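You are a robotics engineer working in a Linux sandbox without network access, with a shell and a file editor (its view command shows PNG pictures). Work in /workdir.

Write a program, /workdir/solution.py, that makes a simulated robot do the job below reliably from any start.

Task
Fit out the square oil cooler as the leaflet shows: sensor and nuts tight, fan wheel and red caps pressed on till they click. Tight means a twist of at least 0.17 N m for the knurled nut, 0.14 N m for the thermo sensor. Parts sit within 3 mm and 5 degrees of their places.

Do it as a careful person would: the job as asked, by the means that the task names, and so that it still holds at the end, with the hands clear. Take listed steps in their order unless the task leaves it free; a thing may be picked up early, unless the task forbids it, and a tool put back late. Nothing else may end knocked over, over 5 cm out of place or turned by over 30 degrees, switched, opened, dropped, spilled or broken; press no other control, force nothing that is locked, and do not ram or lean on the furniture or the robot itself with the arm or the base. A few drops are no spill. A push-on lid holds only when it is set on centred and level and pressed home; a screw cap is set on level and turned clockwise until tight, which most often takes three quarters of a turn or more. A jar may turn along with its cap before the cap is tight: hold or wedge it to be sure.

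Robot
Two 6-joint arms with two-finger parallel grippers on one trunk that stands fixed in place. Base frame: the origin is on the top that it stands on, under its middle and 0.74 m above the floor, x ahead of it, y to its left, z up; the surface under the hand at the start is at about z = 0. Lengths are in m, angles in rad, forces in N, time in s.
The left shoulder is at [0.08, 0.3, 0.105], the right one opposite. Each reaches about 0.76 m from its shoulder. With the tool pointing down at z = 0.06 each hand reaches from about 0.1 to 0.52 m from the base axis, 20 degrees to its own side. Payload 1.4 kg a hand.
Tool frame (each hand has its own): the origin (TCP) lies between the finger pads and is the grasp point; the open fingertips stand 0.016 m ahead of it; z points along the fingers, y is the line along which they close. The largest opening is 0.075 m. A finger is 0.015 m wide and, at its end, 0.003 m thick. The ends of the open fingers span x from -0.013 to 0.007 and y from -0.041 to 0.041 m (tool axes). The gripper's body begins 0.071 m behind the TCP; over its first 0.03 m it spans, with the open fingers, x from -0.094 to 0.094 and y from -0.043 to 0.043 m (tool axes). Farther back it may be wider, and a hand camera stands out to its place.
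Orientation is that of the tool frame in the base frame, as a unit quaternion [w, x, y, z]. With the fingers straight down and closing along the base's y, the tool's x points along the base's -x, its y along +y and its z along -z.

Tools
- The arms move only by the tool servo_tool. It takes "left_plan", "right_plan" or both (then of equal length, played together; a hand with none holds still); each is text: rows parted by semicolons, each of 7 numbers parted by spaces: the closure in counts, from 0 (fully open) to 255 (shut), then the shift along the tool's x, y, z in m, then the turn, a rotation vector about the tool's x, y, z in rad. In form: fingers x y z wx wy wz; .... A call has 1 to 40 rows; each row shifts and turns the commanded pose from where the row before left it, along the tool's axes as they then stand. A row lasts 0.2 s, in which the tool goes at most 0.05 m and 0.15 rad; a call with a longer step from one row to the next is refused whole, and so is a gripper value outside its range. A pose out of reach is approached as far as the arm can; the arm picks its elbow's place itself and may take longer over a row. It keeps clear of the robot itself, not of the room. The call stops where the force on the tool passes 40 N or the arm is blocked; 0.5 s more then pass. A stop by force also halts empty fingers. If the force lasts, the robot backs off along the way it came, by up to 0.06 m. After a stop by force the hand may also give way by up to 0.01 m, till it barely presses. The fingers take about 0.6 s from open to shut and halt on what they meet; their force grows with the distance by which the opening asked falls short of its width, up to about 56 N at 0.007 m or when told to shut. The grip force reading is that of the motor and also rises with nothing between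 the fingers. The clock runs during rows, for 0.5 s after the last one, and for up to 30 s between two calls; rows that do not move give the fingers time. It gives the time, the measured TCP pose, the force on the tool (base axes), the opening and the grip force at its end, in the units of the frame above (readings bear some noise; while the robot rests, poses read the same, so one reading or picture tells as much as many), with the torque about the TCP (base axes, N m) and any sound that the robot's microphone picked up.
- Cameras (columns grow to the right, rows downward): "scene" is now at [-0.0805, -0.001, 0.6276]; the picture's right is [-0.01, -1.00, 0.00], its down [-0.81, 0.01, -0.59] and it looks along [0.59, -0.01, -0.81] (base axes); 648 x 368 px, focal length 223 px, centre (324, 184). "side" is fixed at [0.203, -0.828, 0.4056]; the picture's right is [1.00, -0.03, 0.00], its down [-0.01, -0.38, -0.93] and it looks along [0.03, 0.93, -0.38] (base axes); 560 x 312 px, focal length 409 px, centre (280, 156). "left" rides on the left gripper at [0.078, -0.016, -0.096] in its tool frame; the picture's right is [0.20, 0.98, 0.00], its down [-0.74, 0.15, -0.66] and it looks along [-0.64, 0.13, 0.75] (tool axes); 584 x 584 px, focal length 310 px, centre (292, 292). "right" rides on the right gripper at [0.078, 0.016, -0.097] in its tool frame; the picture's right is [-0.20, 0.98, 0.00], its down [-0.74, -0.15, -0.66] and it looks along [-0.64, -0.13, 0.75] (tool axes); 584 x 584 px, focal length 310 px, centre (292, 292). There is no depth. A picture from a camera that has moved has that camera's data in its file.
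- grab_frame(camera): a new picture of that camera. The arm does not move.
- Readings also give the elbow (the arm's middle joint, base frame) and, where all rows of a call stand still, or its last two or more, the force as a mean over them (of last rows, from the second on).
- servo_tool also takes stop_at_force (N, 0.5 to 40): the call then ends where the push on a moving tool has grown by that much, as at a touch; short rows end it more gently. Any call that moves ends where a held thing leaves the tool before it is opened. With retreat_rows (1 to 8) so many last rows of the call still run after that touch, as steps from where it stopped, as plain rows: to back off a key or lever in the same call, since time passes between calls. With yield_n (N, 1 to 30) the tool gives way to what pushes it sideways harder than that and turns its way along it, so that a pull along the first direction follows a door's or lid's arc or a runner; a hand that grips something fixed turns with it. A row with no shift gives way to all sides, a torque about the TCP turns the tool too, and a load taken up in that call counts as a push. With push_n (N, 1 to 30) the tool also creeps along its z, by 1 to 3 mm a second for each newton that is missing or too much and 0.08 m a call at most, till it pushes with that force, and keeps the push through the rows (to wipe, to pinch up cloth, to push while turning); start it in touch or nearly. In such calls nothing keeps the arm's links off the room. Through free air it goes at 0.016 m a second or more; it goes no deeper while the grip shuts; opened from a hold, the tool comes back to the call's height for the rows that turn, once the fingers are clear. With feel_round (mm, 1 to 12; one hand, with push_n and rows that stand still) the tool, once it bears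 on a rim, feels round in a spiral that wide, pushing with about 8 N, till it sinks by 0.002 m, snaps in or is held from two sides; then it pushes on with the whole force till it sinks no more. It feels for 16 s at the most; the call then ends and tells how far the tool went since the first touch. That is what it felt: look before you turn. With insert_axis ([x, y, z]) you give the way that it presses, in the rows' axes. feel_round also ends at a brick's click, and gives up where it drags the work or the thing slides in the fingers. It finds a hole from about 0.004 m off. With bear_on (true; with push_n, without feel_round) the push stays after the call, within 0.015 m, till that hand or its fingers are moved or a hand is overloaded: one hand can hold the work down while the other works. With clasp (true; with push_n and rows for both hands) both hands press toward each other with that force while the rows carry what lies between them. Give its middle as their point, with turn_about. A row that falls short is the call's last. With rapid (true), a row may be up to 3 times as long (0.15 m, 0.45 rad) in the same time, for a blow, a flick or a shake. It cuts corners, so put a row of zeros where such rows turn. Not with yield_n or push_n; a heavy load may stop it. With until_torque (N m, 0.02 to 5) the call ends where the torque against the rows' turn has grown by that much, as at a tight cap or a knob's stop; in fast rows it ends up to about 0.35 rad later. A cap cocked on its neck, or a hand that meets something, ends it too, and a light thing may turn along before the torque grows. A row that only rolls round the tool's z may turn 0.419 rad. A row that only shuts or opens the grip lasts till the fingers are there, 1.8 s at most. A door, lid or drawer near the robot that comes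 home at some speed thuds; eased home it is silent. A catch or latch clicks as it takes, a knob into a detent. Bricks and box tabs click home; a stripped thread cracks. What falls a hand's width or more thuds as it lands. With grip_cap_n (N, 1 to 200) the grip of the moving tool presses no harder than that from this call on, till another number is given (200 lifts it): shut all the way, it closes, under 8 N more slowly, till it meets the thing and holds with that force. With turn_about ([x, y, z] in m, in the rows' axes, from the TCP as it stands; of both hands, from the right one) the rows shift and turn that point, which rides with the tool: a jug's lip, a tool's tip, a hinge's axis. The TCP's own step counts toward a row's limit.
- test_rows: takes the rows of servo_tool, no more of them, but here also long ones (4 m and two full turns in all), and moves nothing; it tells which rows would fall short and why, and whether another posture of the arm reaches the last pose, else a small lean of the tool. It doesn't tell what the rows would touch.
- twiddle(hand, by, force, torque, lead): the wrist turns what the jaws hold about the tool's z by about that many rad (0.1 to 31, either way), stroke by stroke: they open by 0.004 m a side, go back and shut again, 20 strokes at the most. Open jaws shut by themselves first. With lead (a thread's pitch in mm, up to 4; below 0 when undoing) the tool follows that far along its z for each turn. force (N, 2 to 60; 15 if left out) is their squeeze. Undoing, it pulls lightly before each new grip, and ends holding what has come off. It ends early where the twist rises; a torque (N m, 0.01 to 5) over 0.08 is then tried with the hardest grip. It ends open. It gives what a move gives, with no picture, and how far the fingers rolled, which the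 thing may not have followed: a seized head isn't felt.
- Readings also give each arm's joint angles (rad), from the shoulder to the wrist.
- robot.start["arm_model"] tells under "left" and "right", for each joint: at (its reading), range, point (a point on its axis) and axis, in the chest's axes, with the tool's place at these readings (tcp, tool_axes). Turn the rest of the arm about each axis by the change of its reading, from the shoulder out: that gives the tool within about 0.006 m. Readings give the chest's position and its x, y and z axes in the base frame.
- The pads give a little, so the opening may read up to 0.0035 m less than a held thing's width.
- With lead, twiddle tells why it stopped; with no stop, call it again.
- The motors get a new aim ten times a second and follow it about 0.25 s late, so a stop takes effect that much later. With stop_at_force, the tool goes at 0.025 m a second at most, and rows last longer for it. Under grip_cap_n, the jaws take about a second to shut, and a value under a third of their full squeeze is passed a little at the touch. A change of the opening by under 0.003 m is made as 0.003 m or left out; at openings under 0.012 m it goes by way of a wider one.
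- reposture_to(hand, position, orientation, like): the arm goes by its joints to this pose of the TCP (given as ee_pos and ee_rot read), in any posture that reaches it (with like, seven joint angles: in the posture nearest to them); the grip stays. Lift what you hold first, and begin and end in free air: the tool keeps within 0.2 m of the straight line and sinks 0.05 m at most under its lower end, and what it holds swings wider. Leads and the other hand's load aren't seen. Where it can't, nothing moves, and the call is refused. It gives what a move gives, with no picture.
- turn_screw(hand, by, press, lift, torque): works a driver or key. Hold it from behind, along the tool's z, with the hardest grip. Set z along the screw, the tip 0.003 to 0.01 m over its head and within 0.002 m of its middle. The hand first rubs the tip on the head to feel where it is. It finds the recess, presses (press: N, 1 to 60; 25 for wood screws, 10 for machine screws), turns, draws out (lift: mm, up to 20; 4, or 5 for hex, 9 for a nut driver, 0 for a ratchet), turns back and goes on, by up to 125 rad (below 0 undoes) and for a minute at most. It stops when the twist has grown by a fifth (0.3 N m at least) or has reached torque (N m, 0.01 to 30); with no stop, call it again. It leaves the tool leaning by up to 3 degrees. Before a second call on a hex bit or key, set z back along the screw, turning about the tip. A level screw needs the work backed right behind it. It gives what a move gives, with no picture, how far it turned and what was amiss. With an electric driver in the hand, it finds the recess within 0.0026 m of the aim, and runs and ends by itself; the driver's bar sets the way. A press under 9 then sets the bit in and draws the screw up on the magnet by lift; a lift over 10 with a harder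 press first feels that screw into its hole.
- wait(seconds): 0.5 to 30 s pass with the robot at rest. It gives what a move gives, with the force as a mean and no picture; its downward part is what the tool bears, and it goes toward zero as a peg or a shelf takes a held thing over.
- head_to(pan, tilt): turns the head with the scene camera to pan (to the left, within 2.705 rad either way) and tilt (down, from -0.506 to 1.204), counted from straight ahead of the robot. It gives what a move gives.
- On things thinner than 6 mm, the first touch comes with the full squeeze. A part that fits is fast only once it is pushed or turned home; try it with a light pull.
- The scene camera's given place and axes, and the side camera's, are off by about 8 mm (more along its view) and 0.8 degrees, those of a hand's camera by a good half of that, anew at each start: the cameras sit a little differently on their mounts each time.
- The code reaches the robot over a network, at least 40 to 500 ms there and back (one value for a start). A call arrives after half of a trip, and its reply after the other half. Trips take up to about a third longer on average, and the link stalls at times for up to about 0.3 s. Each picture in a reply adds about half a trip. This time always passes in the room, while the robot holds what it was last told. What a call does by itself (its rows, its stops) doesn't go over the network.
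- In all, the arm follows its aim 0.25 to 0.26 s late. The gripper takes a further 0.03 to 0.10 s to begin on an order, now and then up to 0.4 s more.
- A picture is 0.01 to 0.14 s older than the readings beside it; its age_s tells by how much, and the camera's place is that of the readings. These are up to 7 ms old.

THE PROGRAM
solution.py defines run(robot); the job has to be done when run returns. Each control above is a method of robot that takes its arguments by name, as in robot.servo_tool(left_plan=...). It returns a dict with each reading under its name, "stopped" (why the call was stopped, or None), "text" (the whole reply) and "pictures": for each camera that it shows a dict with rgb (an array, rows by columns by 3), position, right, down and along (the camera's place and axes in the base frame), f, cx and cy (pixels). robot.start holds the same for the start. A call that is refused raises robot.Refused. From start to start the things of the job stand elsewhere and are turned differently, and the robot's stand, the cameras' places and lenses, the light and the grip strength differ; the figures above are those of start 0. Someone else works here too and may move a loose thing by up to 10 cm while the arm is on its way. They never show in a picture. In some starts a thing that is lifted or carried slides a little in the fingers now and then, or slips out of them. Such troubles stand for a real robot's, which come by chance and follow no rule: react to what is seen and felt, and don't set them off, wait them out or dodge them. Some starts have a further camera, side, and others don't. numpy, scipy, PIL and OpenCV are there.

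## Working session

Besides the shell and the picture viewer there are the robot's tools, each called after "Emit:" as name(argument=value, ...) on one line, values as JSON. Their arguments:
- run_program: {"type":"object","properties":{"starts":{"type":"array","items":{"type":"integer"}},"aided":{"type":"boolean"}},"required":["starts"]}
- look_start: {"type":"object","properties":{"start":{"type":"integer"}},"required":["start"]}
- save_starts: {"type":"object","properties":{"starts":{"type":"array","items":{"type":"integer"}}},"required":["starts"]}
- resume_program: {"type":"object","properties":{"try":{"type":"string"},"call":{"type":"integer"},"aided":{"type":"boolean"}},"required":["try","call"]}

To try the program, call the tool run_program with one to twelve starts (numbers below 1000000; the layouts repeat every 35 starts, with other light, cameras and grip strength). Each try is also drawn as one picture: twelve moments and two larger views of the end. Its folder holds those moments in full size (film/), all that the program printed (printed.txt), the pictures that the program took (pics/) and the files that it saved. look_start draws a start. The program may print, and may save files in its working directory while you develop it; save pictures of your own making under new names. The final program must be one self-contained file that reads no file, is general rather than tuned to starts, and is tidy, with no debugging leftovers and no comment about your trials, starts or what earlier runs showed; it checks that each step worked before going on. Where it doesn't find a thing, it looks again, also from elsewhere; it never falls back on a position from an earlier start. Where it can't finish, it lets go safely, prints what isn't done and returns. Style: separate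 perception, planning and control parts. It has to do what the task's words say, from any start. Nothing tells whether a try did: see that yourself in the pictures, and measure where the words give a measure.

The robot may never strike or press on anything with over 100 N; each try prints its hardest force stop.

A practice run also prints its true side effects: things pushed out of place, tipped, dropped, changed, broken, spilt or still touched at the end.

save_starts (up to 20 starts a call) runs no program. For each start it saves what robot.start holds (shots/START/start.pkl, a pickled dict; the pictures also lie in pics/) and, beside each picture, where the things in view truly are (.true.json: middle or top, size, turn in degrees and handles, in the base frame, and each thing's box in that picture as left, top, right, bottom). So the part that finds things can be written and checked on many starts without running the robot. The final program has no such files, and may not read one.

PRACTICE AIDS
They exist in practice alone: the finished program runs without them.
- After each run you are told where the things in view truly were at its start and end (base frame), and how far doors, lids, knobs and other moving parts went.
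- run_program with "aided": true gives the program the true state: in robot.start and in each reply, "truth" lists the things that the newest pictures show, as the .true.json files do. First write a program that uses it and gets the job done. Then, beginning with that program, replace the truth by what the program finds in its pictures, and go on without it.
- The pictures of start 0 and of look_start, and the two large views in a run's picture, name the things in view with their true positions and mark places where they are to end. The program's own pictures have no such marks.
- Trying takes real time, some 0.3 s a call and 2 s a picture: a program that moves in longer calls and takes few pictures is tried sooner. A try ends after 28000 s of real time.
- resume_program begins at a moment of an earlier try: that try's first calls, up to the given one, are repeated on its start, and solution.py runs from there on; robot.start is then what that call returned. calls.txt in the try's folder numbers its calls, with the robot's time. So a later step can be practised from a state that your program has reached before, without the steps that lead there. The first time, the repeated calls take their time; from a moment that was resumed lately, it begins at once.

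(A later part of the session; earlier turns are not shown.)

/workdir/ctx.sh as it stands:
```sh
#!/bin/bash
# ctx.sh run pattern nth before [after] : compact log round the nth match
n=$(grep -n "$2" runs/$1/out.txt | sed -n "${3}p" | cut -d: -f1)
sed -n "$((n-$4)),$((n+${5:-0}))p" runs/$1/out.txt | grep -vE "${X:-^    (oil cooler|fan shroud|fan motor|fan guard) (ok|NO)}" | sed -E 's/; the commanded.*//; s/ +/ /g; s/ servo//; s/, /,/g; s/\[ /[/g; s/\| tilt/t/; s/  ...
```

Emit:
run_program(starts=[18,72,74,75,80,83,86,92,20,93,94,99], aided=true)

```text
start 18: the program ran to its end; ended at 1432 s after 720 calls; force stops 0; side effects: none; picture: runs/026_start18/film.png
truly, at the start (base frame, m): square oil cooler middle [0.335, 0.089, 0.069], turned 101.0 degrees; fan shroud middle [0.248, 0.408, 0.03], turned 32.0 degrees; fan motor middle [0.484, 0.29, 0.02], turned 35.0 degrees; fan guard middle [0.254, -0.165, 0.009], turned -94.0 degrees; rubber spacer middle [0.409, -0.144, 0.006], turned -102.0 degrees; rubber spacer middle [0.463, -0.25, 0.006], turned 113.0 degrees; rubber spacer middle [0.541, -0.255, 0.006], turned 77.0 degrees; rubber spacer middle [0.358, -0.28, 0.006], turned 133.0 degrees; fan wheel middle [0.506, 0.448, 0.012], turned 62.0 degrees; knurled nut middle [0.489, -0.09, 0.008], turned 117.0 degrees; knurled nut middle [0.393, -0.196, 0.008], turned 51.0 degrees; knurled nut middle [0.466, -0.315, 0.008], turned 23.0 degrees; knurled nut middle [0.411, -0.281, 0.008], turned -131.0 degrees; port cap middle [0.488, 0.096, 0.008], turned -67.0 degrees; port cap middle [0.494, -0.017, 0.008], turned 106.0 degrees; thermo sensor middle [0.498, -0.192, 0.018], turned 20.0 degrees
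truly, at the end (base frame, m): square oil cooler middle [0.335, 0.096, 0.069], turned 103.0 degrees; fan shroud middle [0.336, 0.096, 0.087], turned -77.0 degrees; fan motor middle [0.335, 0.096, 0.081], turned -3.0 degrees; fan guard middle [0.336, 0.096, 0.126], turned -77.0 degrees; rubber spacer middle [0.249, 0.15, 0.051], turned -21.0 degrees; rubber spacer middle [0.282, 0.01, 0.051], turned 156.0 degrees; rubber spacer middle [0.422, 0.042, 0.051], turned 60.0 degrees; rubber spacer middle [0.389, 0.183, 0.051], turned -103.0 degrees; fan wheel middle [0.336, 0.095, 0.101], turned 3.0 degrees; knurled nut middle [0.249, 0.15, 0.135], turned -170.0 degrees; knurled nut middle [0.422, 0.043, 0.135], turned -55.0 degrees; knurled nut middle [0.282, 0.01, 0.135], turned -60.0 degrees; knurled nut middle [0.389, 0.183, 0.135], turned -18.0 degrees; port cap middle [0.348, 0.216, 0.059], turned 40.0 degrees; port cap middle [0.4, -0.006, 0.059], turned 132.0 degrees; thermo sensor middle [0.27, 0.198, 0.069], turned -176.0 degrees
Setback: the thermo sensor slipped out of the fingers.
Setback: the port cap slipped out of the fingers.
Setback: the arm was held up on its way.
Setback: the port cap slipped out of the fingers.
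Setback: the rubber spacer slipped out of the fingers.
Setback: the knurled nut slipped out of the fingers.
Setback: the knurled nut does not lie as it seemed to.
Setback: the knurled nut slipped out of the fingers.
The oil cooler is fitted out.
calls 720 views 152 real s 2658

start 72: the program ran to its end; ended at 1705 s after 838 calls; force stops 0; side effects: none; picture: runs/026_start72/film.png
truly, at the start (base frame, m): square oil cooler middle [0.253, 0.236, 0.069], turned -88.0 degrees; fan shroud middle [0.166, 0.497, 0.03], turned -100.0 degrees; fan motor middle [0.4, 0.401, 0.02], turned 82.0 degrees; fan guard middle [0.199, -0.069, 0.009], turned 96.0 degrees; rubber spacer middle [0.45, -0.196, 0.006], turned -116.0 degrees; rubber spacer middle [0.562, -0.099, 0.006], turned 7.0 degrees; rubber spacer middle [0.498, 0.302, 0.006], turned 178.0 degrees; rubber spacer middle [0.337, -0.165, 0.006], turned -174.0 degrees; fan wheel middle [0.589, 0.529, 0.012], turned 80.0 degrees; knurled nut middle [0.41, 0.197, 0.008], turned -52.0 degrees; knurled nut middle [0.501, 0.028, 0.008], turned -107.0 degrees; knurled nut middle [0.392, -0.068, 0.008], turned -109.0 degrees; knurled nut middle [0.6, -0.188, 0.008], turned -126.0 degrees; port cap middle [0.434, 0.121, 0.008], turned -45.0 degrees; port cap middle [0.444, 0.474, 0.008], turned -20.0 degrees; thermo sensor middle [0.482, -0.135, 0.018], turned 133.0 degrees
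truly, at the end (base frame, m): square oil cooler middle [0.253, 0.235, 0.069], turned -88.0 degrees; fan shroud middle [0.252, 0.235, 0.087], turned -179.0 degrees; fan motor middle [0.252, 0.236, 0.081], turned 43.0 degrees; fan guard middle [0.252, 0.236, 0.126], turned -179.0 degrees; rubber spacer middle [0.323, 0.31, 0.051], turned -66.0 degrees; rubber spacer middle [0.327, 0.166, 0.051], turned 69.0 degrees; rubber spacer middle [0.182, 0.162, 0.051], turned 160.0 degrees; fan wheel middle [0.253, 0.235, 0.101], turned 42.0 degrees; knurled nut middle [0.179, 0.305, 0.135], turned 176.0 degrees; knurled nut middle [0.323, 0.309, 0.135], turned -67.0 degrees; knurled nut middle [0.183, 0.162, 0.135], turned 179.0 degrees; knurled nut middle [0.326, 0.165, 0.135], turned 158.0 degrees; port cap middle [0.209, 0.348, 0.06], turned 6.0 degrees; port cap middle [0.216, 0.12, 0.059], turned 168.0 degrees; thermo sensor middle [0.296, 0.123, 0.069], turned 132.0 degrees; scrap tray middle [0.3, -0.31, 0.013], turned -90.0 degrees
Setback: the thermo sensor slipped out of the fingers.
Setback: the port cap slipped out of the fingers.
Setback: the port cap slipped out of the fingers.
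Setback: the rubber spacer does not lie as it seemed to.
Setback: the rubber spacer slipped out of the fingers.
Setback: the rubber spacer slipped out of the fingers.
Setback: the knurled nut slipped out of the fingers.
Setback: the knurled nut slipped out of the fingers.
Setback: the arm would go no farther.
Setback: the arm would go no farther.
Setback: the arm would go no farther.
Setback: the arm would go no farther.
Setback: the knurled nut slipped out of the fingers.
The oil cooler is fitted out.
calls 838 views 172 real s 3080

start 74: the program ran to its end; ended at 1948 s after 881 calls; force stops 0; side effects: none; picture: runs/026_start74/film.png
truly, at the start (base frame, m): square oil cooler middle [0.215, 0.054, 0.069], turned 85.0 degrees; fan shroud middle [0.237, 0.385, 0.03], turned -50.0 degrees; fan motor middle [0.395, 0.29, 0.02], turned -165.0 degrees; fan guard middle [0.29, -0.227, 0.009], turned -59.0 degrees; rubber spacer middle [0.486, -0.097, 0.006], turned -101.0 degrees; rubber spacer middle [0.435, -0.33, 0.006], turned 18.0 degrees; rubber spacer middle [0.637, -0.257, 0.006], turned -11.0 degrees; rubber spacer middle [0.522, -0.253, 0.006], turned 66.0 degrees; fan wheel middle [0.433, 0.435, 0.012], turned 3.0 degrees; knurled nut middle [0.352, 0.16, 0.008], turned -173.0 degrees; knurled nut middle [0.363, 0.012, 0.008], turned 143.0 degrees; knurled nut middle [0.49, -0.046, 0.008], turned -97.0 degrees; knurled nut middle [0.681, -0.192, 0.008], turned -93.0 degrees; port cap middle [0.402, -0.073, 0.008], turned 36.0 degrees; port cap middle [0.469, 0.33, 0.008], turned 19.0 degrees; thermo sensor middle [0.499, -0.208, 0.018], turned 69.0 degrees
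truly, at the end (base frame, m): square oil cooler middle [0.215, 0.054, 0.069], turned 85.0 degrees; fan shroud middle [0.214, 0.053, 0.087], turned -95.0 degrees; fan guard middle [0.214, 0.054, 0.126], turned -5.0 degrees; rubber spacer middle [0.15, 0.133, 0.051], turned -105.0 degrees; rubber spacer middle [0.137, -0.011, 0.051], turned 90.0 degrees; rubber spacer middle [0.281, -0.024, 0.051], turned 40.0 degrees; rubber spacer middle [0.293, 0.12, 0.051], turned 127.0 degrees; fan wheel middle [0.214, 0.053, 0.101], turned -77.0 degrees; knurled nut middle [0.15, 0.132, 0.135], turned 163.0 degrees; knurled nut middle [0.293, 0.12, 0.135], turned -163.0 degrees; knurled nut middle [0.283, 0.008, 0.053], turned -73.0 degrees; knurled nut middle [0.28, -0.024, 0.135], turned -39.0 degrees; port cap middle [0.245, -0.063, 0.059], turned -21.0 degrees; port cap middle [0.265, 0.164, 0.059], turned 99.0 degrees; thermo sensor middle [0.185, 0.171, 0.069], turned 165.0 degrees; scrap tray middle [0.3, -0.41, 0.013], turned -90.0 degrees
Setback: the thermo sensor slipped out of the fingers.
Setback: the fingers did not get hold of the thermo sensor.
Setback: the fingers did not get hold of the thermo sensor.
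Setback: the fingers did not get hold of the thermo sensor.
Setback: the port cap slipped out of the fingers.
Setback: the port cap slipped out of the fingers.
Setback: the port cap does not go on.
Setback: the port cap does not go on.
Setback: the rubber spacer slipped out of the fingers.
Setback: the knurled nut slipped out of the fingers.
Setback: there is no way to move the knurled nut.
Setback: there is no way to move the knurled nut.
Setback: there is no way to move the knurled nut.
Setback: there is no way to move the knurled nut.
Setback: there is no way to move the knurled nut.
Setback: there is no way to move the knurled nut.
GAVE UP knurled nut
The oil cooler is fitted out.
calls 881 views 167 real s 3269

start 75: the program ran to its end; ended at 1548 s after 781 calls; force stops 0; side effects: none; picture: runs/026_start75/film.png
truly, at the start (base frame, m): square oil cooler middle [0.269, 0.196, 0.069], turned -92.0 degrees; fan shroud middle [0.248, 0.514, 0.03], turned -67.0 degrees; fan motor middle [0.468, 0.314, 0.02], turned 135.0 degrees; fan guard middle [0.259, -0.123, 0.009], turned -61.0 degrees; rubber spacer middle [0.487, 0.132, 0.006], turned -18.0 degrees; rubber spacer middle [0.464, 0.017, 0.006], turned -143.0 degrees; rubber spacer middle [0.418, -0.039, 0.006], turned 9.0 degrees; rubber spacer middle [0.592, -0.123, 0.006], turned -111.0 degrees; fan wheel middle [0.601, 0.546, 0.012], turned -44.0 degrees; knurled nut middle [0.411, -0.149, 0.008], turned 41.0 degrees; knurled nut middle [0.517, -0.074, 0.008], turned -81.0 degrees; knurled nut middle [0.584, -0.183, 0.008], turned -17.0 degrees; knurled nut middle [0.407, -0.262, 0.008], turned -146.0 degrees; port cap middle [0.42, 0.166, 0.008], turned -163.0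 degrees; port cap middle [0.277, 0.018, 0.008], turned -71.0 degrees; thermo sensor middle [0.467, -0.044, 0.018], turned 14.0 degrees
truly, at the end (base frame, m): square oil cooler middle [0.269, 0.196, 0.069], turned -92.0 degrees; fan shroud middle [0.27, 0.196, 0.087], turned 178.0 degrees; fan motor middle [0.269, 0.197, 0.081], turned 112.0 degrees; fan guard middle [0.269, 0.197, 0.126], turned -2.0 degrees; rubber spacer middle [0.2, 0.272, 0.051], turned 41.0 degrees; rubber spacer middle [0.194, 0.127, 0.051], turned -165.0 degrees; rubber spacer middle [0.344, 0.266, 0.051], turned 46.0 degrees; rubber spacer middle [0.338, 0.121, 0.051], turned -26.0 degrees; fan wheel middle [0.269, 0.196, 0.101], turned -75.0 degrees; knurled nut middle [0.2, 0.271, 0.135], turned 130.0 degrees; knurled nut middle [0.194, 0.127, 0.135], turned -22.0 degrees; knurled nut middle [0.338, 0.121, 0.135], turned 92.0 degrees; knurled nut middle [0.344, 0.265, 0.135], turned -79.0 degrees; port cap middle [0.225, 0.084, 0.059], turned -32.0 degrees; port cap middle [0.234, 0.312, 0.059], turned 163.0 degrees; thermo sensor middle [0.305, 0.081, 0.069], turned -11.0 degrees
Setback: the thermo sensor slipped out of the fingers.
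Setback: the thermo sensor slipped out of the fingers.
Setback: the port cap slipped out of the fingers.
Setback: the port cap needs another grip.
Setback: the port cap needs another grip.
Setback: the port cap slipped out of the fingers.
Setback: the knurled nut slipped out of the fingers.
The oil cooler is fitted out.
calls 781 views 155 real s 2513

start 80: the program ran to its end; ended at 1824 s after 944 calls; force stops 0; side effects: none; picture: runs/026_start80/film.png
truly, at the start (base frame, m): square oil cooler middle [0.304, 0.213, 0.069], turned -90.0 degrees; fan shroud middle [0.184, 0.491, 0.03], turned 165.0 degrees; fan motor middle [0.471, 0.331, 0.02], turned 57.0 degrees; fan guard middle [0.28, -0.05, 0.009], turned -97.0 degrees; rubber spacer middle [0.466, 0.0, 0.006], turned 11.0 degrees; rubber spacer middle [0.447, 0.134, 0.006], turned 72.0 degrees; rubber spacer middle [0.499, -0.127, 0.006], turned 171.0 degrees; rubber spacer middle [0.452, -0.096, 0.006], turned -118.0 degrees; fan wheel middle [0.472, 0.513, 0.012], turned 23.0 degrees; knurled nut middle [0.344, -0.188, 0.008], turned -62.0 degrees; knurled nut middle [0.411, -0.023, 0.008], turned -107.0 degrees; knurled nut middle [0.422, -0.261, 0.008], turned 24.0 degrees; knurled nut middle [0.464, -0.177, 0.008], turned 100.0 degrees; port cap middle [0.428, 0.199, 0.008], turned 88.0 degrees; port cap middle [0.478, 0.26, 0.008], turned 143.0 degrees; thermo sensor middle [0.565, -0.128, 0.018], turned -79.0 degrees
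truly, at the end (base frame, m): square oil cooler middle [0.304, 0.213, 0.069], turned -90.0 degrees; fan shroud middle [0.304, 0.212, 0.087], turned 91.0 degrees; fan motor middle [0.303, 0.212, 0.081], turned 45.0 degrees; fan guard middle [0.304, 0.214, 0.126], turned -90.0 degrees; rubber spacer middle [0.232, 0.141, 0.051], turned 0.0 degrees; rubber spacer middle [0.231, 0.285, 0.051], turned 99.0 degrees; rubber spacer middle [0.377, 0.142, 0.051], turned -64.0 degrees; rubber spacer middle [0.375, 0.286, 0.051], turned 3.0 degrees; fan wheel middle [0.304, 0.212, 0.101], turned 20.0 degrees; knurled nut middle [0.232, 0.141, 0.135], turned -66.0 degrees; knurled nut middle [0.232, 0.284, 0.135], turned -175.0 degrees; knurled nut middle [0.376, 0.142, 0.135], turned -73.0 degrees; knurled nut middle [0.375, 0.286, 0.135], turned -133.0 degrees; port cap middle [0.263, 0.327, 0.059], turned 108.0 degrees; port cap middle [0.265, 0.099, 0.059], turned -21.0 degrees; thermo sensor middle [0.345, 0.099, 0.069], turned -9.0 degrees
Setback: the thermo sensor slipped out of the fingers.
Setback: the thermo sensor slipped out of the fingers.
Setback: the port cap slipped out of the fingers.
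Setback: the port cap slipped out of the fingers.
Setback: the rubber spacer slipped out of the fingers.
Setback: the fan shroud does not lie as it seemed to.
Setback: the fan motor slipped out of the fingers.
Setback: the knurled nut slipped out of the fingers.
Setback: the knurled nut needs another grip.
Setback: the knurled nut does not lie as it seemed to.
Setback: the knurled nut needs another grip.
Setback: the knurled nut slipped out of the fingers.
Setback: the knurled nut slipped out of the fingers.
Setback: the knurled nut slipped out of the fingers.
Setback: the knurled nut slipped out of the fingers.
Setback: the knurled nut slipped out of the fingers.
The oil cooler is fitted out.
calls 944 views 189 real s 3261

start 83: the program ran to its end; ended at 1558 s after 730 calls; force stops 0; side effects: none; picture: runs/026_start83/film.png
truly, at the start (base frame, m): square oil cooler middle [0.275, 0.24, 0.069], turned -90.0 degrees; fan shroud middle [0.238, 0.546, 0.03], turned 110.0 degrees; fan motor middle [0.424, 0.485, 0.02], turned -59.0 degrees; fan guard middle [0.169, -0.062, 0.009], turned 66.0 degrees; rubber spacer middle [0.398, 0.039, 0.006], turned -147.0 degrees; rubber spacer middle [0.402, -0.006, 0.006], turned -111.0 degrees; rubber spacer middle [0.307, -0.151, 0.006], turned 176.0 degrees; rubber spacer middle [0.624, -0.058, 0.006], turned -164.0 degrees; fan wheel middle [0.431, 0.624, 0.012], turned -101.0 degrees; knurled nut middle [0.323, -0.03, 0.008], turned 163.0 degrees; knurled nut middle [0.406, -0.084, 0.008], turned -44.0 degrees; knurled nut middle [0.435, 0.112, 0.008], turned 73.0 degrees; knurled nut middle [0.484, -0.053, 0.008], turned 118.0 degrees; port cap middle [0.506, 0.514, 0.008], turned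 -21.0 degrees; port cap middle [0.414, 0.23, 0.008], turned 167.0 degrees; thermo sensor middle [0.433, 0.395, 0.018], turned -26.0 degrees
truly, at the end (base frame, m): square oil cooler middle [0.275, 0.24, 0.069], turned -90.0 degrees; fan shroud middle [0.276, 0.24, 0.087], turned 90.0 degrees; fan motor middle [0.275, 0.24, 0.081], turned -98.0 degrees; fan guard middle [0.274, 0.24, 0.126], turned 90.0 degrees; rubber spacer middle [0.204, 0.312, 0.051], turned -66.0 degrees; rubber spacer middle [0.203, 0.168, 0.051], turned -114.0 degrees; rubber spacer middle [0.347, 0.312, 0.051], turned -116.0 degrees; rubber spacer middle [0.347, 0.168, 0.051], turned -114.0 degrees; fan wheel middle [0.275, 0.241, 0.101], turned -154.0 degrees; knurled nut middle [0.203, 0.168, 0.135], turned -175.0 degrees; knurled nut middle [0.347, 0.312, 0.135], turned 6.0 degrees; knurled nut middle [0.203, 0.312, 0.135], turned 107.0 degrees; knurled nut middle [0.347, 0.168, 0.135], turned 167.0 degrees; port cap middle [0.235, 0.126, 0.059], turned -165.0 degrees; port cap middle [0.235, 0.354, 0.059], turned -178.0 degrees; thermo sensor middle [0.315, 0.126, 0.069], turned 120.0 degrees
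Setback: the thermo sensor slipped out of the fingers.
Setback: the spot on the bench is not free.
Setback: the port cap slipped out of the fingers.
Setback: the port cap slipped out of the fingers.
Setback: the rubber spacer slipped out of the fingers.
Setback: the rubber spacer needs another grip.
Setback: the rubber spacer slipped out of the fingers.
Setback: the knurled nut slipped out of the fingers.
Setback: the knurled nut slipped out of the fingers.
Setback: the knurled nut slipped out of the fingers.
Setback: the knurled nut slipped out of the fingers.
The oil cooler is fitted out.
calls 730 views 150 real s 2798

start 86: the program ran to its end; ended at 854 s after 423 calls; force stops 0; side effects: none; picture: runs/026_start86/film.png
truly, at the start (base frame, m): square oil cooler middle [0.308, 0.094, 0.069], turned -89.0 degrees; fan shroud middle [0.301, 0.399, 0.03], turned 42.0 degrees; fan motor middle [0.469, 0.276, 0.02], turned 144.0 degrees; fan guard middle [0.307, -0.158, 0.009], turned -93.0 degrees; rubber spacer middle [0.428, -0.282, 0.006], turned 131.0 degrees; rubber spacer middle [0.497, -0.108, 0.006], turned 115.0 degrees; rubber spacer middle [0.547, -0.148, 0.006], turned 95.0 degrees; rubber spacer middle [0.504, -0.275, 0.006], turned -177.0 degrees; fan wheel middle [0.519, 0.443, 0.012], turned -173.0 degrees; knurled nut middle [0.49, -0.221, 0.008], turned -59.0 degrees; knurled nut middle [0.462, -0.354, 0.008], turned 24.0 degrees; knurled nut middle [0.379, -0.28, 0.008], turned -20.0 degrees; knurled nut middle [0.451, 0.046, 0.008], turned -111.0 degrees; port cap middle [0.456, -0.028, 0.008], turned -149.0 degrees; port cap middle [0.441, -0.081, 0.008], turned 105.0 degrees; thermo sensor middle [0.477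, 0.161, 0.018], turned -32.0 degrees
truly, at the end (base frame, m): square oil cooler middle [0.308, 0.094, 0.069], turned -89.0 degrees; fan shroud middle [0.301, 0.399, 0.03], turned 42.0 degrees; fan motor middle [0.469, 0.276, 0.02], turned 144.0 degrees; fan guard middle [0.307, -0.158, 0.009], turned -93.0 degrees; rubber spacer middle [0.154, -0.041, 0.006], turned 105.0 degrees; rubber spacer middle [0.235, 0.164, 0.051], turned 126.0 degrees; rubber spacer middle [0.238, 0.02, 0.051], turned 166.0 degrees; rubber spacer middle [0.504, -0.275, 0.006], turned -177.0 degrees; fan wheel middle [0.519, 0.443, 0.012], turned -173.0 degrees; knurled nut middle [0.49, -0.221, 0.008], turned -59.0 degrees; knurled nut middle [0.462, -0.354, 0.008], turned 24.0 degrees; knurled nut middle [0.379, -0.28, 0.008], turned -20.0 degrees; knurled nut middle [0.451, 0.046, 0.008], turned -111.0 degrees; port cap middle [0.266, 0.207, 0.059], turned -59.0 degrees; port cap middle [0.27, -0.021, 0.059], turned 106.0 degrees; thermo sensor middle [0.35, -0.02, 0.069], turned 122.0 degrees
Setback: the thermo sensor slipped out of the fingers.
Setback: the port cap slipped out of the fingers.
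Setback: the port cap slipped out of the fingers.
Setback: the port cap does not lie as it seemed to.
Setback: the rubber spacer slipped out of the fingers.
Setback: there is no free way for the arm.
Setback: there is no free way for the arm.
Setback: there is no free way for the arm.
Setback: there is no free way for the arm.
Setback: there is no free way for the arm.
Setback: there is no free way for the arm.
Setback: there is no free way for the arm.
GAVE UP rubber spacer
Setback: there is no free way for the arm.
Setback: there is no free way for the arm.
Setback: there is no free way for the arm.
Setback: there is no free way for the arm.
Setback: there is no free way for the arm.
Setback: there is no free way for the arm.
Not fitted: rubber spacer, rubber spacer, fan shroud, fan motor, fan wheel, fan guard, knurled nut, knurled nut, knurled nut, knurled nut
Setback: there is no free way for the arm.
Setback: there is no free way for the arm.
Setback: there is no free way for the arm.
Setback: there is no free way for the arm.
Setback: there is no free way for the arm.
Setback: there is no free way for the arm.
The hands are not clear.
calls 423 views 77 real s 1378

start 92: the program ran to its end; ended at 2163 s after 1088 calls; force stops 0; side effects: none; picture: runs/026_start92/film.png
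truly, at the start (base frame, m): square oil cooler middle [0.284, 0.122, 0.069], turned -83.0 degrees; fan shroud middle [0.253, 0.447, 0.03], turned 179.0 degrees; fan motor middle [0.457, 0.278, 0.02], turned -122.0 degrees; fan guard middle [0.22, -0.184, 0.009], turned 14.0 degrees; rubber spacer middle [0.536, -0.229, 0.006], turned -130.0 degrees; rubber spacer middle [0.483, -0.156, 0.006], turned 53.0 degrees; rubber spacer middle [0.465, -0.266, 0.006], turned -109.0 degrees; rubber spacer middle [0.39, -0.094, 0.006], turned -76.0 degrees; fan wheel middle [0.46, 0.486, 0.012], turned 96.0 degrees; knurled nut middle [0.436, 0.152, 0.008], turned 116.0 degrees; knurled nut middle [0.449, 0.005, 0.008], turned 42.0 degrees; knurled nut middle [0.609, -0.22, 0.008], turned 120.0 degrees; knurled nut middle [0.581, -0.153, 0.008], turned 152.0 degrees; port cap middle [0.418, 0.348, 0.008], turned 139.0 degrees; port cap middle [0.395, -0.207, 0.008], turned -94.0 degrees; thermo sensor middle [0.473, -0.1, 0.018], turned 179.0 degrees
truly, at the end (base frame, m): square oil cooler middle [0.284, 0.122, 0.069], turned -83.0 degrees; fan shroud middle [0.284, 0.123, 0.087], turned 97.0 degrees; fan motor middle [0.283, 0.123, 0.081], turned -165.0 degrees; fan guard middle [0.284, 0.123, 0.126], turned 6.0 degrees; rubber spacer middle [0.364, 0.059, 0.051], turned -46.0 degrees; rubber spacer middle [0.347, 0.202, 0.051], turned -97.0 degrees; rubber spacer middle [0.221, 0.042, 0.051], turned -19.0 degrees; fan wheel middle [0.284, 0.123, 0.101], turned 28.0 degrees; knurled nut middle [0.205, 0.185, 0.135], turned -158.0 degrees; knurled nut middle [0.347, 0.202, 0.135], turned -167.0 degrees; knurled nut middle [0.223, -0.091, 0.012], turned -112.0 degrees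; knurled nut middle [0.221, 0.042, 0.135], turned -121.0 degrees; port cap middle [0.231, 0.231, 0.059], turned -118.0 degrees; port cap middle [0.258, 0.004, 0.06], turned -57.0 degrees; thermo sensor middle [0.337, 0.013, 0.069], turned -132.0 degrees; scrap tray middle [0.3, -0.36, 0.013], turned -90.0 degrees
Setback: the thermo sensor slipped out of the fingers.
Setback: the port cap slipped out of the fingers.
Setback: the port cap slipped out of the fingers.
Setback: the port cap slipped out of the fingers.
Setback: the port cap does not go on.
Setback: the port cap does not go on.
Setback: the rubber spacer slipped out of the fingers.
Setback: the rubber spacer slipped out of the fingers.
Setback: the rubber spacer slipped out of the fingers.
Setback: the knurled nut slipped out of the fingers.
Setback: the knurled nut slipped out of the fingers.
Setback: the knurled nut needs another grip.
Setback: the knurled nut slipped out of the fingers.
Setback: the knurled nut slipped out of the fingers.
DEV CAP
calls 1088 views 217 real s 3802

start 20: the program ran to its end; ended at 2081 s after 634 calls; force stops 0; side effects: none; picture: runs/026_start20/film.png
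truly, at the start (base frame, m): square oil cooler middle [0.234, 0.113, 0.069], turned 104.0 degrees; fan shroud middle [0.282, 0.397, 0.03], turned -19.0 degrees; fan motor middle [0.461, 0.203, 0.02], turned 162.0 degrees; fan guard middle [0.267, -0.159, 0.009], turned 171.0 degrees; rubber spacer middle [0.473, -0.164, 0.006], turned -169.0 degrees; rubber spacer middle [0.387, -0.279, 0.006], turned 33.0 degrees; rubber spacer middle [0.419, 0.11, 0.006], turned -107.0 degrees; rubber spacer middle [0.544, -0.3, 0.006], turned -150.0 degrees; fan wheel middle [0.514, 0.435, 0.012], turned -168.0 degrees; knurled nut middle [0.447, -0.242, 0.008], turned 179.0 degrees; knurled nut middle [0.444, -0.043, 0.008], turned 8.0 degrees; knurled nut middle [0.443, -0.35, 0.008], turned -42.0 degrees; knurled nut middle [0.508, -0.25, 0.008], turned 3.0 degrees; port cap middle [0.4, 0.193, 0.008], turned -75.0 degrees; port cap middle [0.451, 0.009, 0.008], turned 150.0 degrees; thermo sensor middle [0.448, -0.115, 0.018], turned 144.0 degrees
truly, at the end (base frame, m): square oil cooler middle [0.229, 0.118, 0.069], turned 106.0 degrees; fan shroud middle [0.229, 0.118, 0.087], turned -74.0 degrees; fan motor middle [0.229, 0.119, 0.079], turned 46.0 degrees; fan guard middle [0.267, -0.159, 0.009], turned 171.0 degrees; rubber spacer middle [0.278, 0.208, 0.051], turned -160.0 degrees; rubber spacer middle [0.181, 0.029, 0.051], turned 100.0 degrees; rubber spacer middle [0.14, 0.167, 0.051], turned -119.0 degrees; rubber spacer middle [0.318, 0.07, 0.051], turned 122.0 degrees; fan wheel middle [0.514, 0.435, 0.012], turned -168.0 degrees; knurled nut middle [0.447, -0.242, 0.008], turned 179.0 degrees; knurled nut middle [0.444, -0.043, 0.008], turned 8.0 degrees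; knurled nut middle [0.443, -0.35, 0.008], turned -42.0 degrees; knurled nut middle [0.508, -0.25, 0.008], turned 3.0 degrees; port cap middle [0.236, 0.239, 0.059], turned -122.0 degrees; port cap middle [0.3, 0.02, 0.059], turned 145.0 degrees; thermo sensor middle [0.159, 0.216, 0.069], turned 117.0 degrees
Setback: the thermo sensor does not go on.
Setback: the thermo sensor does not go on.
Setback: the fan shroud slipped out of the fingers.
Setback: the fan motor slipped out of the fingers.
Setback: the fan motor is not to be found.
Setback: the fan motor is not to be found.
Setback: the fan motor is not to be found.
Setback: the fan motor is not to be found.
Setback: the fan motor is not to be found.
DEV CAP
calls 634 views 168 real s 3817

start 93: the program ran to its end; ended at 1215 s after 593 calls; force stops 0; side effects: none; picture: runs/026_start93/film.png
truly, at the start (base frame, m): square oil cooler middle [0.301, 0.181, 0.069], turned -89.0 degrees; fan shroud middle [0.176, 0.46, 0.03], turned -82.0 degrees; fan motor middle [0.476, 0.343, 0.02], turned -9.0 degrees; fan guard middle [0.231, -0.066, 0.009], turned -91.0 degrees; rubber spacer middle [0.603, -0.07, 0.006], turned -133.0 degrees; rubber spacer middle [0.437, -0.143, 0.006], turned 91.0 degrees; rubber spacer middle [0.43, -0.034, 0.006], turned -162.0 degrees; rubber spacer middle [0.343, -0.177, 0.006], turned -152.0 degrees; fan wheel middle [0.556, 0.526, 0.012], turned -112.0 degrees; knurled nut middle [0.445, 0.266, 0.008], turned -121.0 degrees; knurled nut middle [0.467, -0.089, 0.008], turned 152.0 degrees; knurled nut middle [0.431, 0.023, 0.008], turned -4.0 degrees; knurled nut middle [0.548, -0.122, 0.008], turned 163.0 degrees; port cap middle [0.47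, 0.203, 0.008], turned 12.0 degrees; port cap middle [0.48, 0.131, 0.008], turned 65.0 degrees; thermo sensor middle [0.375, -0.038, 0.018], turned 107.0 degrees
truly, at the end (base frame, m): square oil cooler middle [0.301, 0.181, 0.069], turned -89.0 degrees; fan shroud middle [0.3, 0.18, 0.087], turned -178.0 degrees; fan motor middle [0.3, 0.18, 0.081], turned -155.0 degrees; fan guard middle [0.326, -0.093, 0.009], turned 100.0 degrees; rubber spacer middle [0.374, 0.111, 0.051], turned -102.0 degrees; rubber spacer middle [0.371, 0.255, 0.051], turned 155.0 degrees; rubber spacer middle [0.226, 0.251, 0.051], turned -137.0 degrees; rubber spacer middle [0.231, 0.107, 0.051], turned -137.0 degrees; fan wheel middle [0.3, 0.181, 0.101], turned -153.0 degrees; knurled nut middle [0.48, 0.53, 0.012], turned -69.0 degrees; knurled nut middle [0.467, -0.089, 0.008], turned 152.0 degrees; knurled nut middle [0.431, 0.023, 0.008], turned -4.0 degrees; knurled nut middle [0.548, -0.122, 0.008], turned 163.0 degrees; port cap middle [0.258, 0.294, 0.059], turned 23.0 degrees; port cap middle [0.263, 0.066, 0.059], turned 56.0 degrees; thermo sensor middle [0.343, 0.068, 0.069], turned 112.0 degrees
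Setback: the fan shroud slipped out of the fingers.
Setback: the fan motor slipped out of the fingers.
Setback: the fingers did not get hold of the fan wheel.
Setback: the fan wheel slipped out of the fingers.
Setback: the fan guard slipped out of the fingers.
Setback: the fingers did not get hold of the fan guard.
Setback: the fingers did not get hold of the fan guard.
Setback: the fingers did not get hold of the fan guard.
Setback: the fingers did not get hold of the fan guard.
Setback: the fingers did not get hold of the fan guard.
Setback: the fingers did not get hold of the fan guard.
Not fitted: fan guard, knurled nut, knurled nut, knurled nut, knurled nut
calls 593 views 119 real s 2055

start 94: the program ran to its end; ended at 2203 s after 718 calls; force stops 0; side effects: none; picture: runs/026_start94/film.png
truly, at the start (base frame, m): square oil cooler middle [0.242, 0.057, 0.069], turned 99.0 degrees; fan shroud middle [0.234, 0.355, 0.03], turned -63.0 degrees; fan motor middle [0.466, 0.308, 0.02], turned -104.0 degrees; fan guard middle [0.26, -0.234, 0.009], turned 74.0 degrees; rubber spacer middle [0.481, 0.096, 0.006], turned -38.0 degrees; rubber spacer middle [0.446, 0.029, 0.006], turned -177.0 degrees; rubber spacer middle [0.432, -0.165, 0.006], turned 26.0 degrees; rubber spacer middle [0.533, -0.245, 0.006], turned 32.0 degrees; fan wheel middle [0.535, 0.479, 0.012], turned -100.0 degrees; knurled nut middle [0.425, -0.116, 0.008], turned 171.0 degrees; knurled nut middle [0.485, -0.108, 0.008], turned 62.0 degrees; knurled nut middle [0.579, -0.223, 0.008], turned 90.0 degrees; knurled nut middle [0.4, -0.265, 0.008], turned 50.0 degrees; port cap middle [0.423, -0.061, 0.008], turned -63.0 degrees; port cap middle [0.392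, 0.191, 0.008], turned -41.0 degrees; thermo sensor middle [0.38, 0.025, 0.018], turned 37.0 degrees
truly, at the end (base frame, m): square oil cooler middle [0.242, 0.058, 0.069], turned 99.0 degrees; fan shroud middle [0.242, 0.058, 0.087], turned 98.0 degrees; fan motor middle [0.242, 0.059, 0.081], turned -155.0 degrees; fan guard middle [0.242, 0.058, 0.126], turned 98.0 degrees; rubber spacer middle [0.16, 0.118, 0.051], turned -58.0 degrees; rubber spacer middle [0.303, 0.14, 0.051], turned -178.0 degrees; rubber spacer middle [0.182, -0.025, 0.051], turned 33.0 degrees; rubber spacer middle [0.323, -0.003, 0.051], turned 70.0 degrees; fan wheel middle [0.243, 0.059, 0.101], turned 104.0 degrees; knurled nut middle [0.16, 0.118, 0.135], turned 74.0 degrees; knurled nut middle [0.269, 0.517, 0.008], turned -37.0 degrees; knurled nut middle [0.579, -0.223, 0.008], turned 90.0 degrees; knurled nut middle [0.4, -0.265, 0.008], turned 50.0 degrees; port cap middle [0.298, -0.049, 0.059], turned -35.0 degrees; port cap middle [0.264, 0.176, 0.059], turned -63.0 degrees; thermo sensor middle [0.185, 0.164, 0.069], turned 49.0 degrees
Setback: the fan shroud slipped out of the fingers.
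Setback: the fan motor slipped out of the fingers.
Setback: the fan motor does not lie as it seemed to.
Setback: the fan motor slipped out of the fingers.
Setback: the fan wheel slipped out of the fingers.
Setback: the fan guard slipped out of the fingers.
Setback: the fan guard is not to be found.
Setback: the fan guard is not to be found.
Setback: the fan guard is not to be found.
Setback: the fan guard is not to be found.
Setback: the knurled nut slipped out of the fingers.
Setback: the knurled nut slipped out of the fingers.
Setback: the knurled nut slipped out of the fingers.
DEV CAP
calls 718 views 177 real s 3803

start 99: the program ran to its end; ended at 1609 s after 714 calls; force stops 0; side effects: none; picture: runs/026_start99/film.png
truly, at the start (base frame, m): square oil cooler middle [0.325, 0.29, 0.069], turned -90.0 degrees; fan shroud middle [0.218, 0.572, 0.03], turned -56.0 degrees; fan motor middle [0.466, 0.4, 0.02], turned -87.0 degrees; fan guard middle [0.217, 0.01, 0.009], turned 127.0 degrees; rubber spacer middle [0.454, 0.182, 0.006], turned 18.0 degrees; rubber spacer middle [0.498, 0.283, 0.006], turned -170.0 degrees; rubber spacer middle [0.474, 0.235, 0.006], turned 51.0 degrees; rubber spacer middle [0.469, 0.128, 0.006], turned -167.0 degrees; fan wheel middle [0.526, 0.616, 0.012], turned -138.0 degrees; knurled nut middle [0.46, 0.021, 0.008], turned -44.0 degrees; knurled nut middle [0.578, 0.044, 0.008], turned -94.0 degrees; knurled nut middle [0.401, 0.057, 0.008], turned -98.0 degrees; knurled nut middle [0.557, -0.027, 0.008], turned 123.0 degrees; port cap middle [0.366, 0.587, 0.008], turned -76.0 degrees; port cap middle [0.446, 0.325, 0.008], turned -72.0 degrees; thermo sensor middle [0.665, 0.015, 0.018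], turned 36.0 degrees
truly, at the end (base frame, m): square oil cooler middle [0.325, 0.29, 0.069], turned -90.0 degrees; fan shroud middle [0.326, 0.289, 0.087], turned -90.0 degrees; fan motor middle [0.325, 0.289, 0.081], turned -54.0 degrees; fan guard middle [0.325, 0.291, 0.126], turned 180.0 degrees; rubber spacer middle [0.254, 0.362, 0.051], turned 24.0 degrees; rubber spacer middle [0.397, 0.362, 0.051], turned -98.0 degrees; rubber spacer middle [0.253, 0.218, 0.051], turned 53.0 degrees; rubber spacer middle [0.397, 0.218, 0.051], turned -167.0 degrees; fan wheel middle [0.326, 0.288, 0.101], turned 46.0 degrees; knurled nut middle [0.253, 0.218, 0.135], turned -34.0 degrees; knurled nut middle [0.397, 0.362, 0.135], turned -6.0 degrees; knurled nut middle [0.254, 0.362, 0.135], turned 154.0 degrees; knurled nut middle [0.397, 0.218, 0.135], turned -147.0 degrees; port cap middle [0.285, 0.176, 0.059], turned -146.0 degrees; port cap middle [0.285, 0.404, 0.059], turned -52.0 degrees; thermo sensor middle [0.365, 0.176, 0.069], turned 70.0 degrees
Setback: the fingers did not get hold of the thermo sensor.
Setback: the fan shroud slipped out of the fingers.
Setback: the fan motor slipped out of the fingers.
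Setback: the fan wheel slipped out of the fingers.
Setback: the fan guard slipped out of the fingers.
Setback: the knurled nut slipped out of the fingers.
Setback: the knurled nut slipped out of the fingers.
Setback: the knurled nut slipped out of the fingers.
The oil cooler is fitted out.
calls 714 views 151 real s 2796
```

```bash
cd /workdir
export W=150; export X="^    .* (ok|NO) sup"; ./ctx.sh 026_start86 "no free way" 1 8 6; echo; ./ctx.sh 026_start18 "held up" 1 6 0; echo;  X="^    (knurl|port|oil|leaf|bench|thermo|scrap|burnt|rubber|fan [smw]).* (ok|NO) sup" ./ctx.sh 026_start93 "hold of the fan guard" 1 17 0
```

```text
#384 r 2 p [155.2 -35.4 44.5] F [-0.2,0.5,-1.5] w 30.2 0.0 
EXAMINE rubber spacer (152.7 -42.2 0.0 t 0.0 0.0 yaw 120.4)
#385 r 38 p [145.1 20.1 61.6] F [-0.5,-4.2,-0.3] w 30.2 0.0 
#386 r 1 p [145.8 20.4 61.3] F [-1.0,-2.2,-0.9] w 74.8 0.2 
#387 view 76 FALLFIND rubber spacer (154.6 -43.7 0.3 t 0.1 -1.2 yaw -0.0) [155. -44. 6.] T1 True true [154. -41.] z[0. 12.] tilt 0 yaw 105.0 cpu 4.2
TAKE rubber spacer (154.6 -43.7 0.3 t 0.1 -1.2 yaw -0.0) real 1185 cpu 126
PLAN left score 0.64 lean 15 seat [-72. 72. 45.] cpu 0.6
PRINT Setback: there is no free way for the arm.
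#388 l 1 p [292. 300.4 278.4] F [0.4,-0.4,-0.6] w 35.3 0.0 
#389 r 1 p [145.9 20.9 61.5] F [0.2,-2.9,-0.3] w 74.8 0.0 
TAKE rubber spacer (154.6 -43.7 0.3 t 0.1 -1.2 yaw -0.0) real 1197 cpu 130
PLAN left score 0.64 lean 15 seat [-72. 72. 45.] cpu 0.7
PRINT Setback: there is no free way for the arm.
#390 l 1 p [292. 300.4 278.5] F [0.7,-0.3,-0.9] w 35.3 0.0 

#156 l 1 p [351.1 208.1 74.3] F [-2.5,1.6,-1.6] w 25.0 28.7  lag [0.2 1.3 0.1]
#157 l 1 p [351.3 208.4 74.3] F [-2.4,0.5,0.0] w 35.9 0.1 
#158 l 3 p [349.5 208.5 94.1] F [-0.3,-1.1,-2.1] w 35.9 0.1 
PRESS port cap
#159 l 10 p [338.7 191.4 92.7] F [1.5,-7.5,-3.4] w 0.0 19.3 
PRINT Setback: the arm was held up on its way.

#451 l wait 1 {'seconds': 0.5} p [315.3 -114.7 72.9] F [-2.5,4.7,-1.5] w 52.9 0.0 
#452 view 95 fan guard ok 0.55 0.90 sur 2.6 d[-2.9 -1.3 5.6] (320.1 -102.0 9.7 t -0.1 0.3 yaw 12.1) true [321. -104.] z[0. 17.] tilt 180
#453 l 2 p [310.5 -113.9 55.2] F [3.0,-4.2,1.3] w 52.9 0.1 
#454 l wait 1 {'seconds': 0.5} p [310.4 -113.9 55.1] F [2.4,-3.9,1.4] w 52.9 0.1  lag [-1.3 0.9 -3.1]
#455 view 96 fan guard ok 0.51 0.86 sur 1.6 d[-0.4 -0.8 2.5] (319.9 -102.1 10.0 t -0.2 0.3 yaw 12.0) true [321. -104.] z[0. 17.] tilt 180
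#456 l 2 p [311.4 -115.8 46.4] F [2.9,-4.1,1.4] w 52.9 0.1 
#457 l wait 1 {'seconds': 0.5} p [311.3 -115.8 46.4] F [2.1,-3.7,0.3] w 52.9 0.1  lag [-0.8 -0.6 -2.7]
#458 l 3 p [311.7 -115.2 43.4] F [4.9,-8.0,1.6] w 52.9 0.1 
#459 l wait 1 {'seconds': 0.5} p [311.6 -115.2 43.2] F [3.1,-4.1,1.3] w 52.9 0.0  lag [-0.7 -0.1 -1.6]
#460 l 1 {G 45} p [311.8 -114.5 45.2] F [-1.0,2.5,-0.6] w 0.0 10.3 
#461 l 1 p [312.1 -114.4 45.3] F [1.6,-0.9,-0.2] w 53.6 0.0 
#462 l 4 p [312.8 -114.2 81.2] F [-3.3,6.4,-1.6] w 53.6 0.1 
PRINT Setback: the fingers did not get hold of the fan guard.
```

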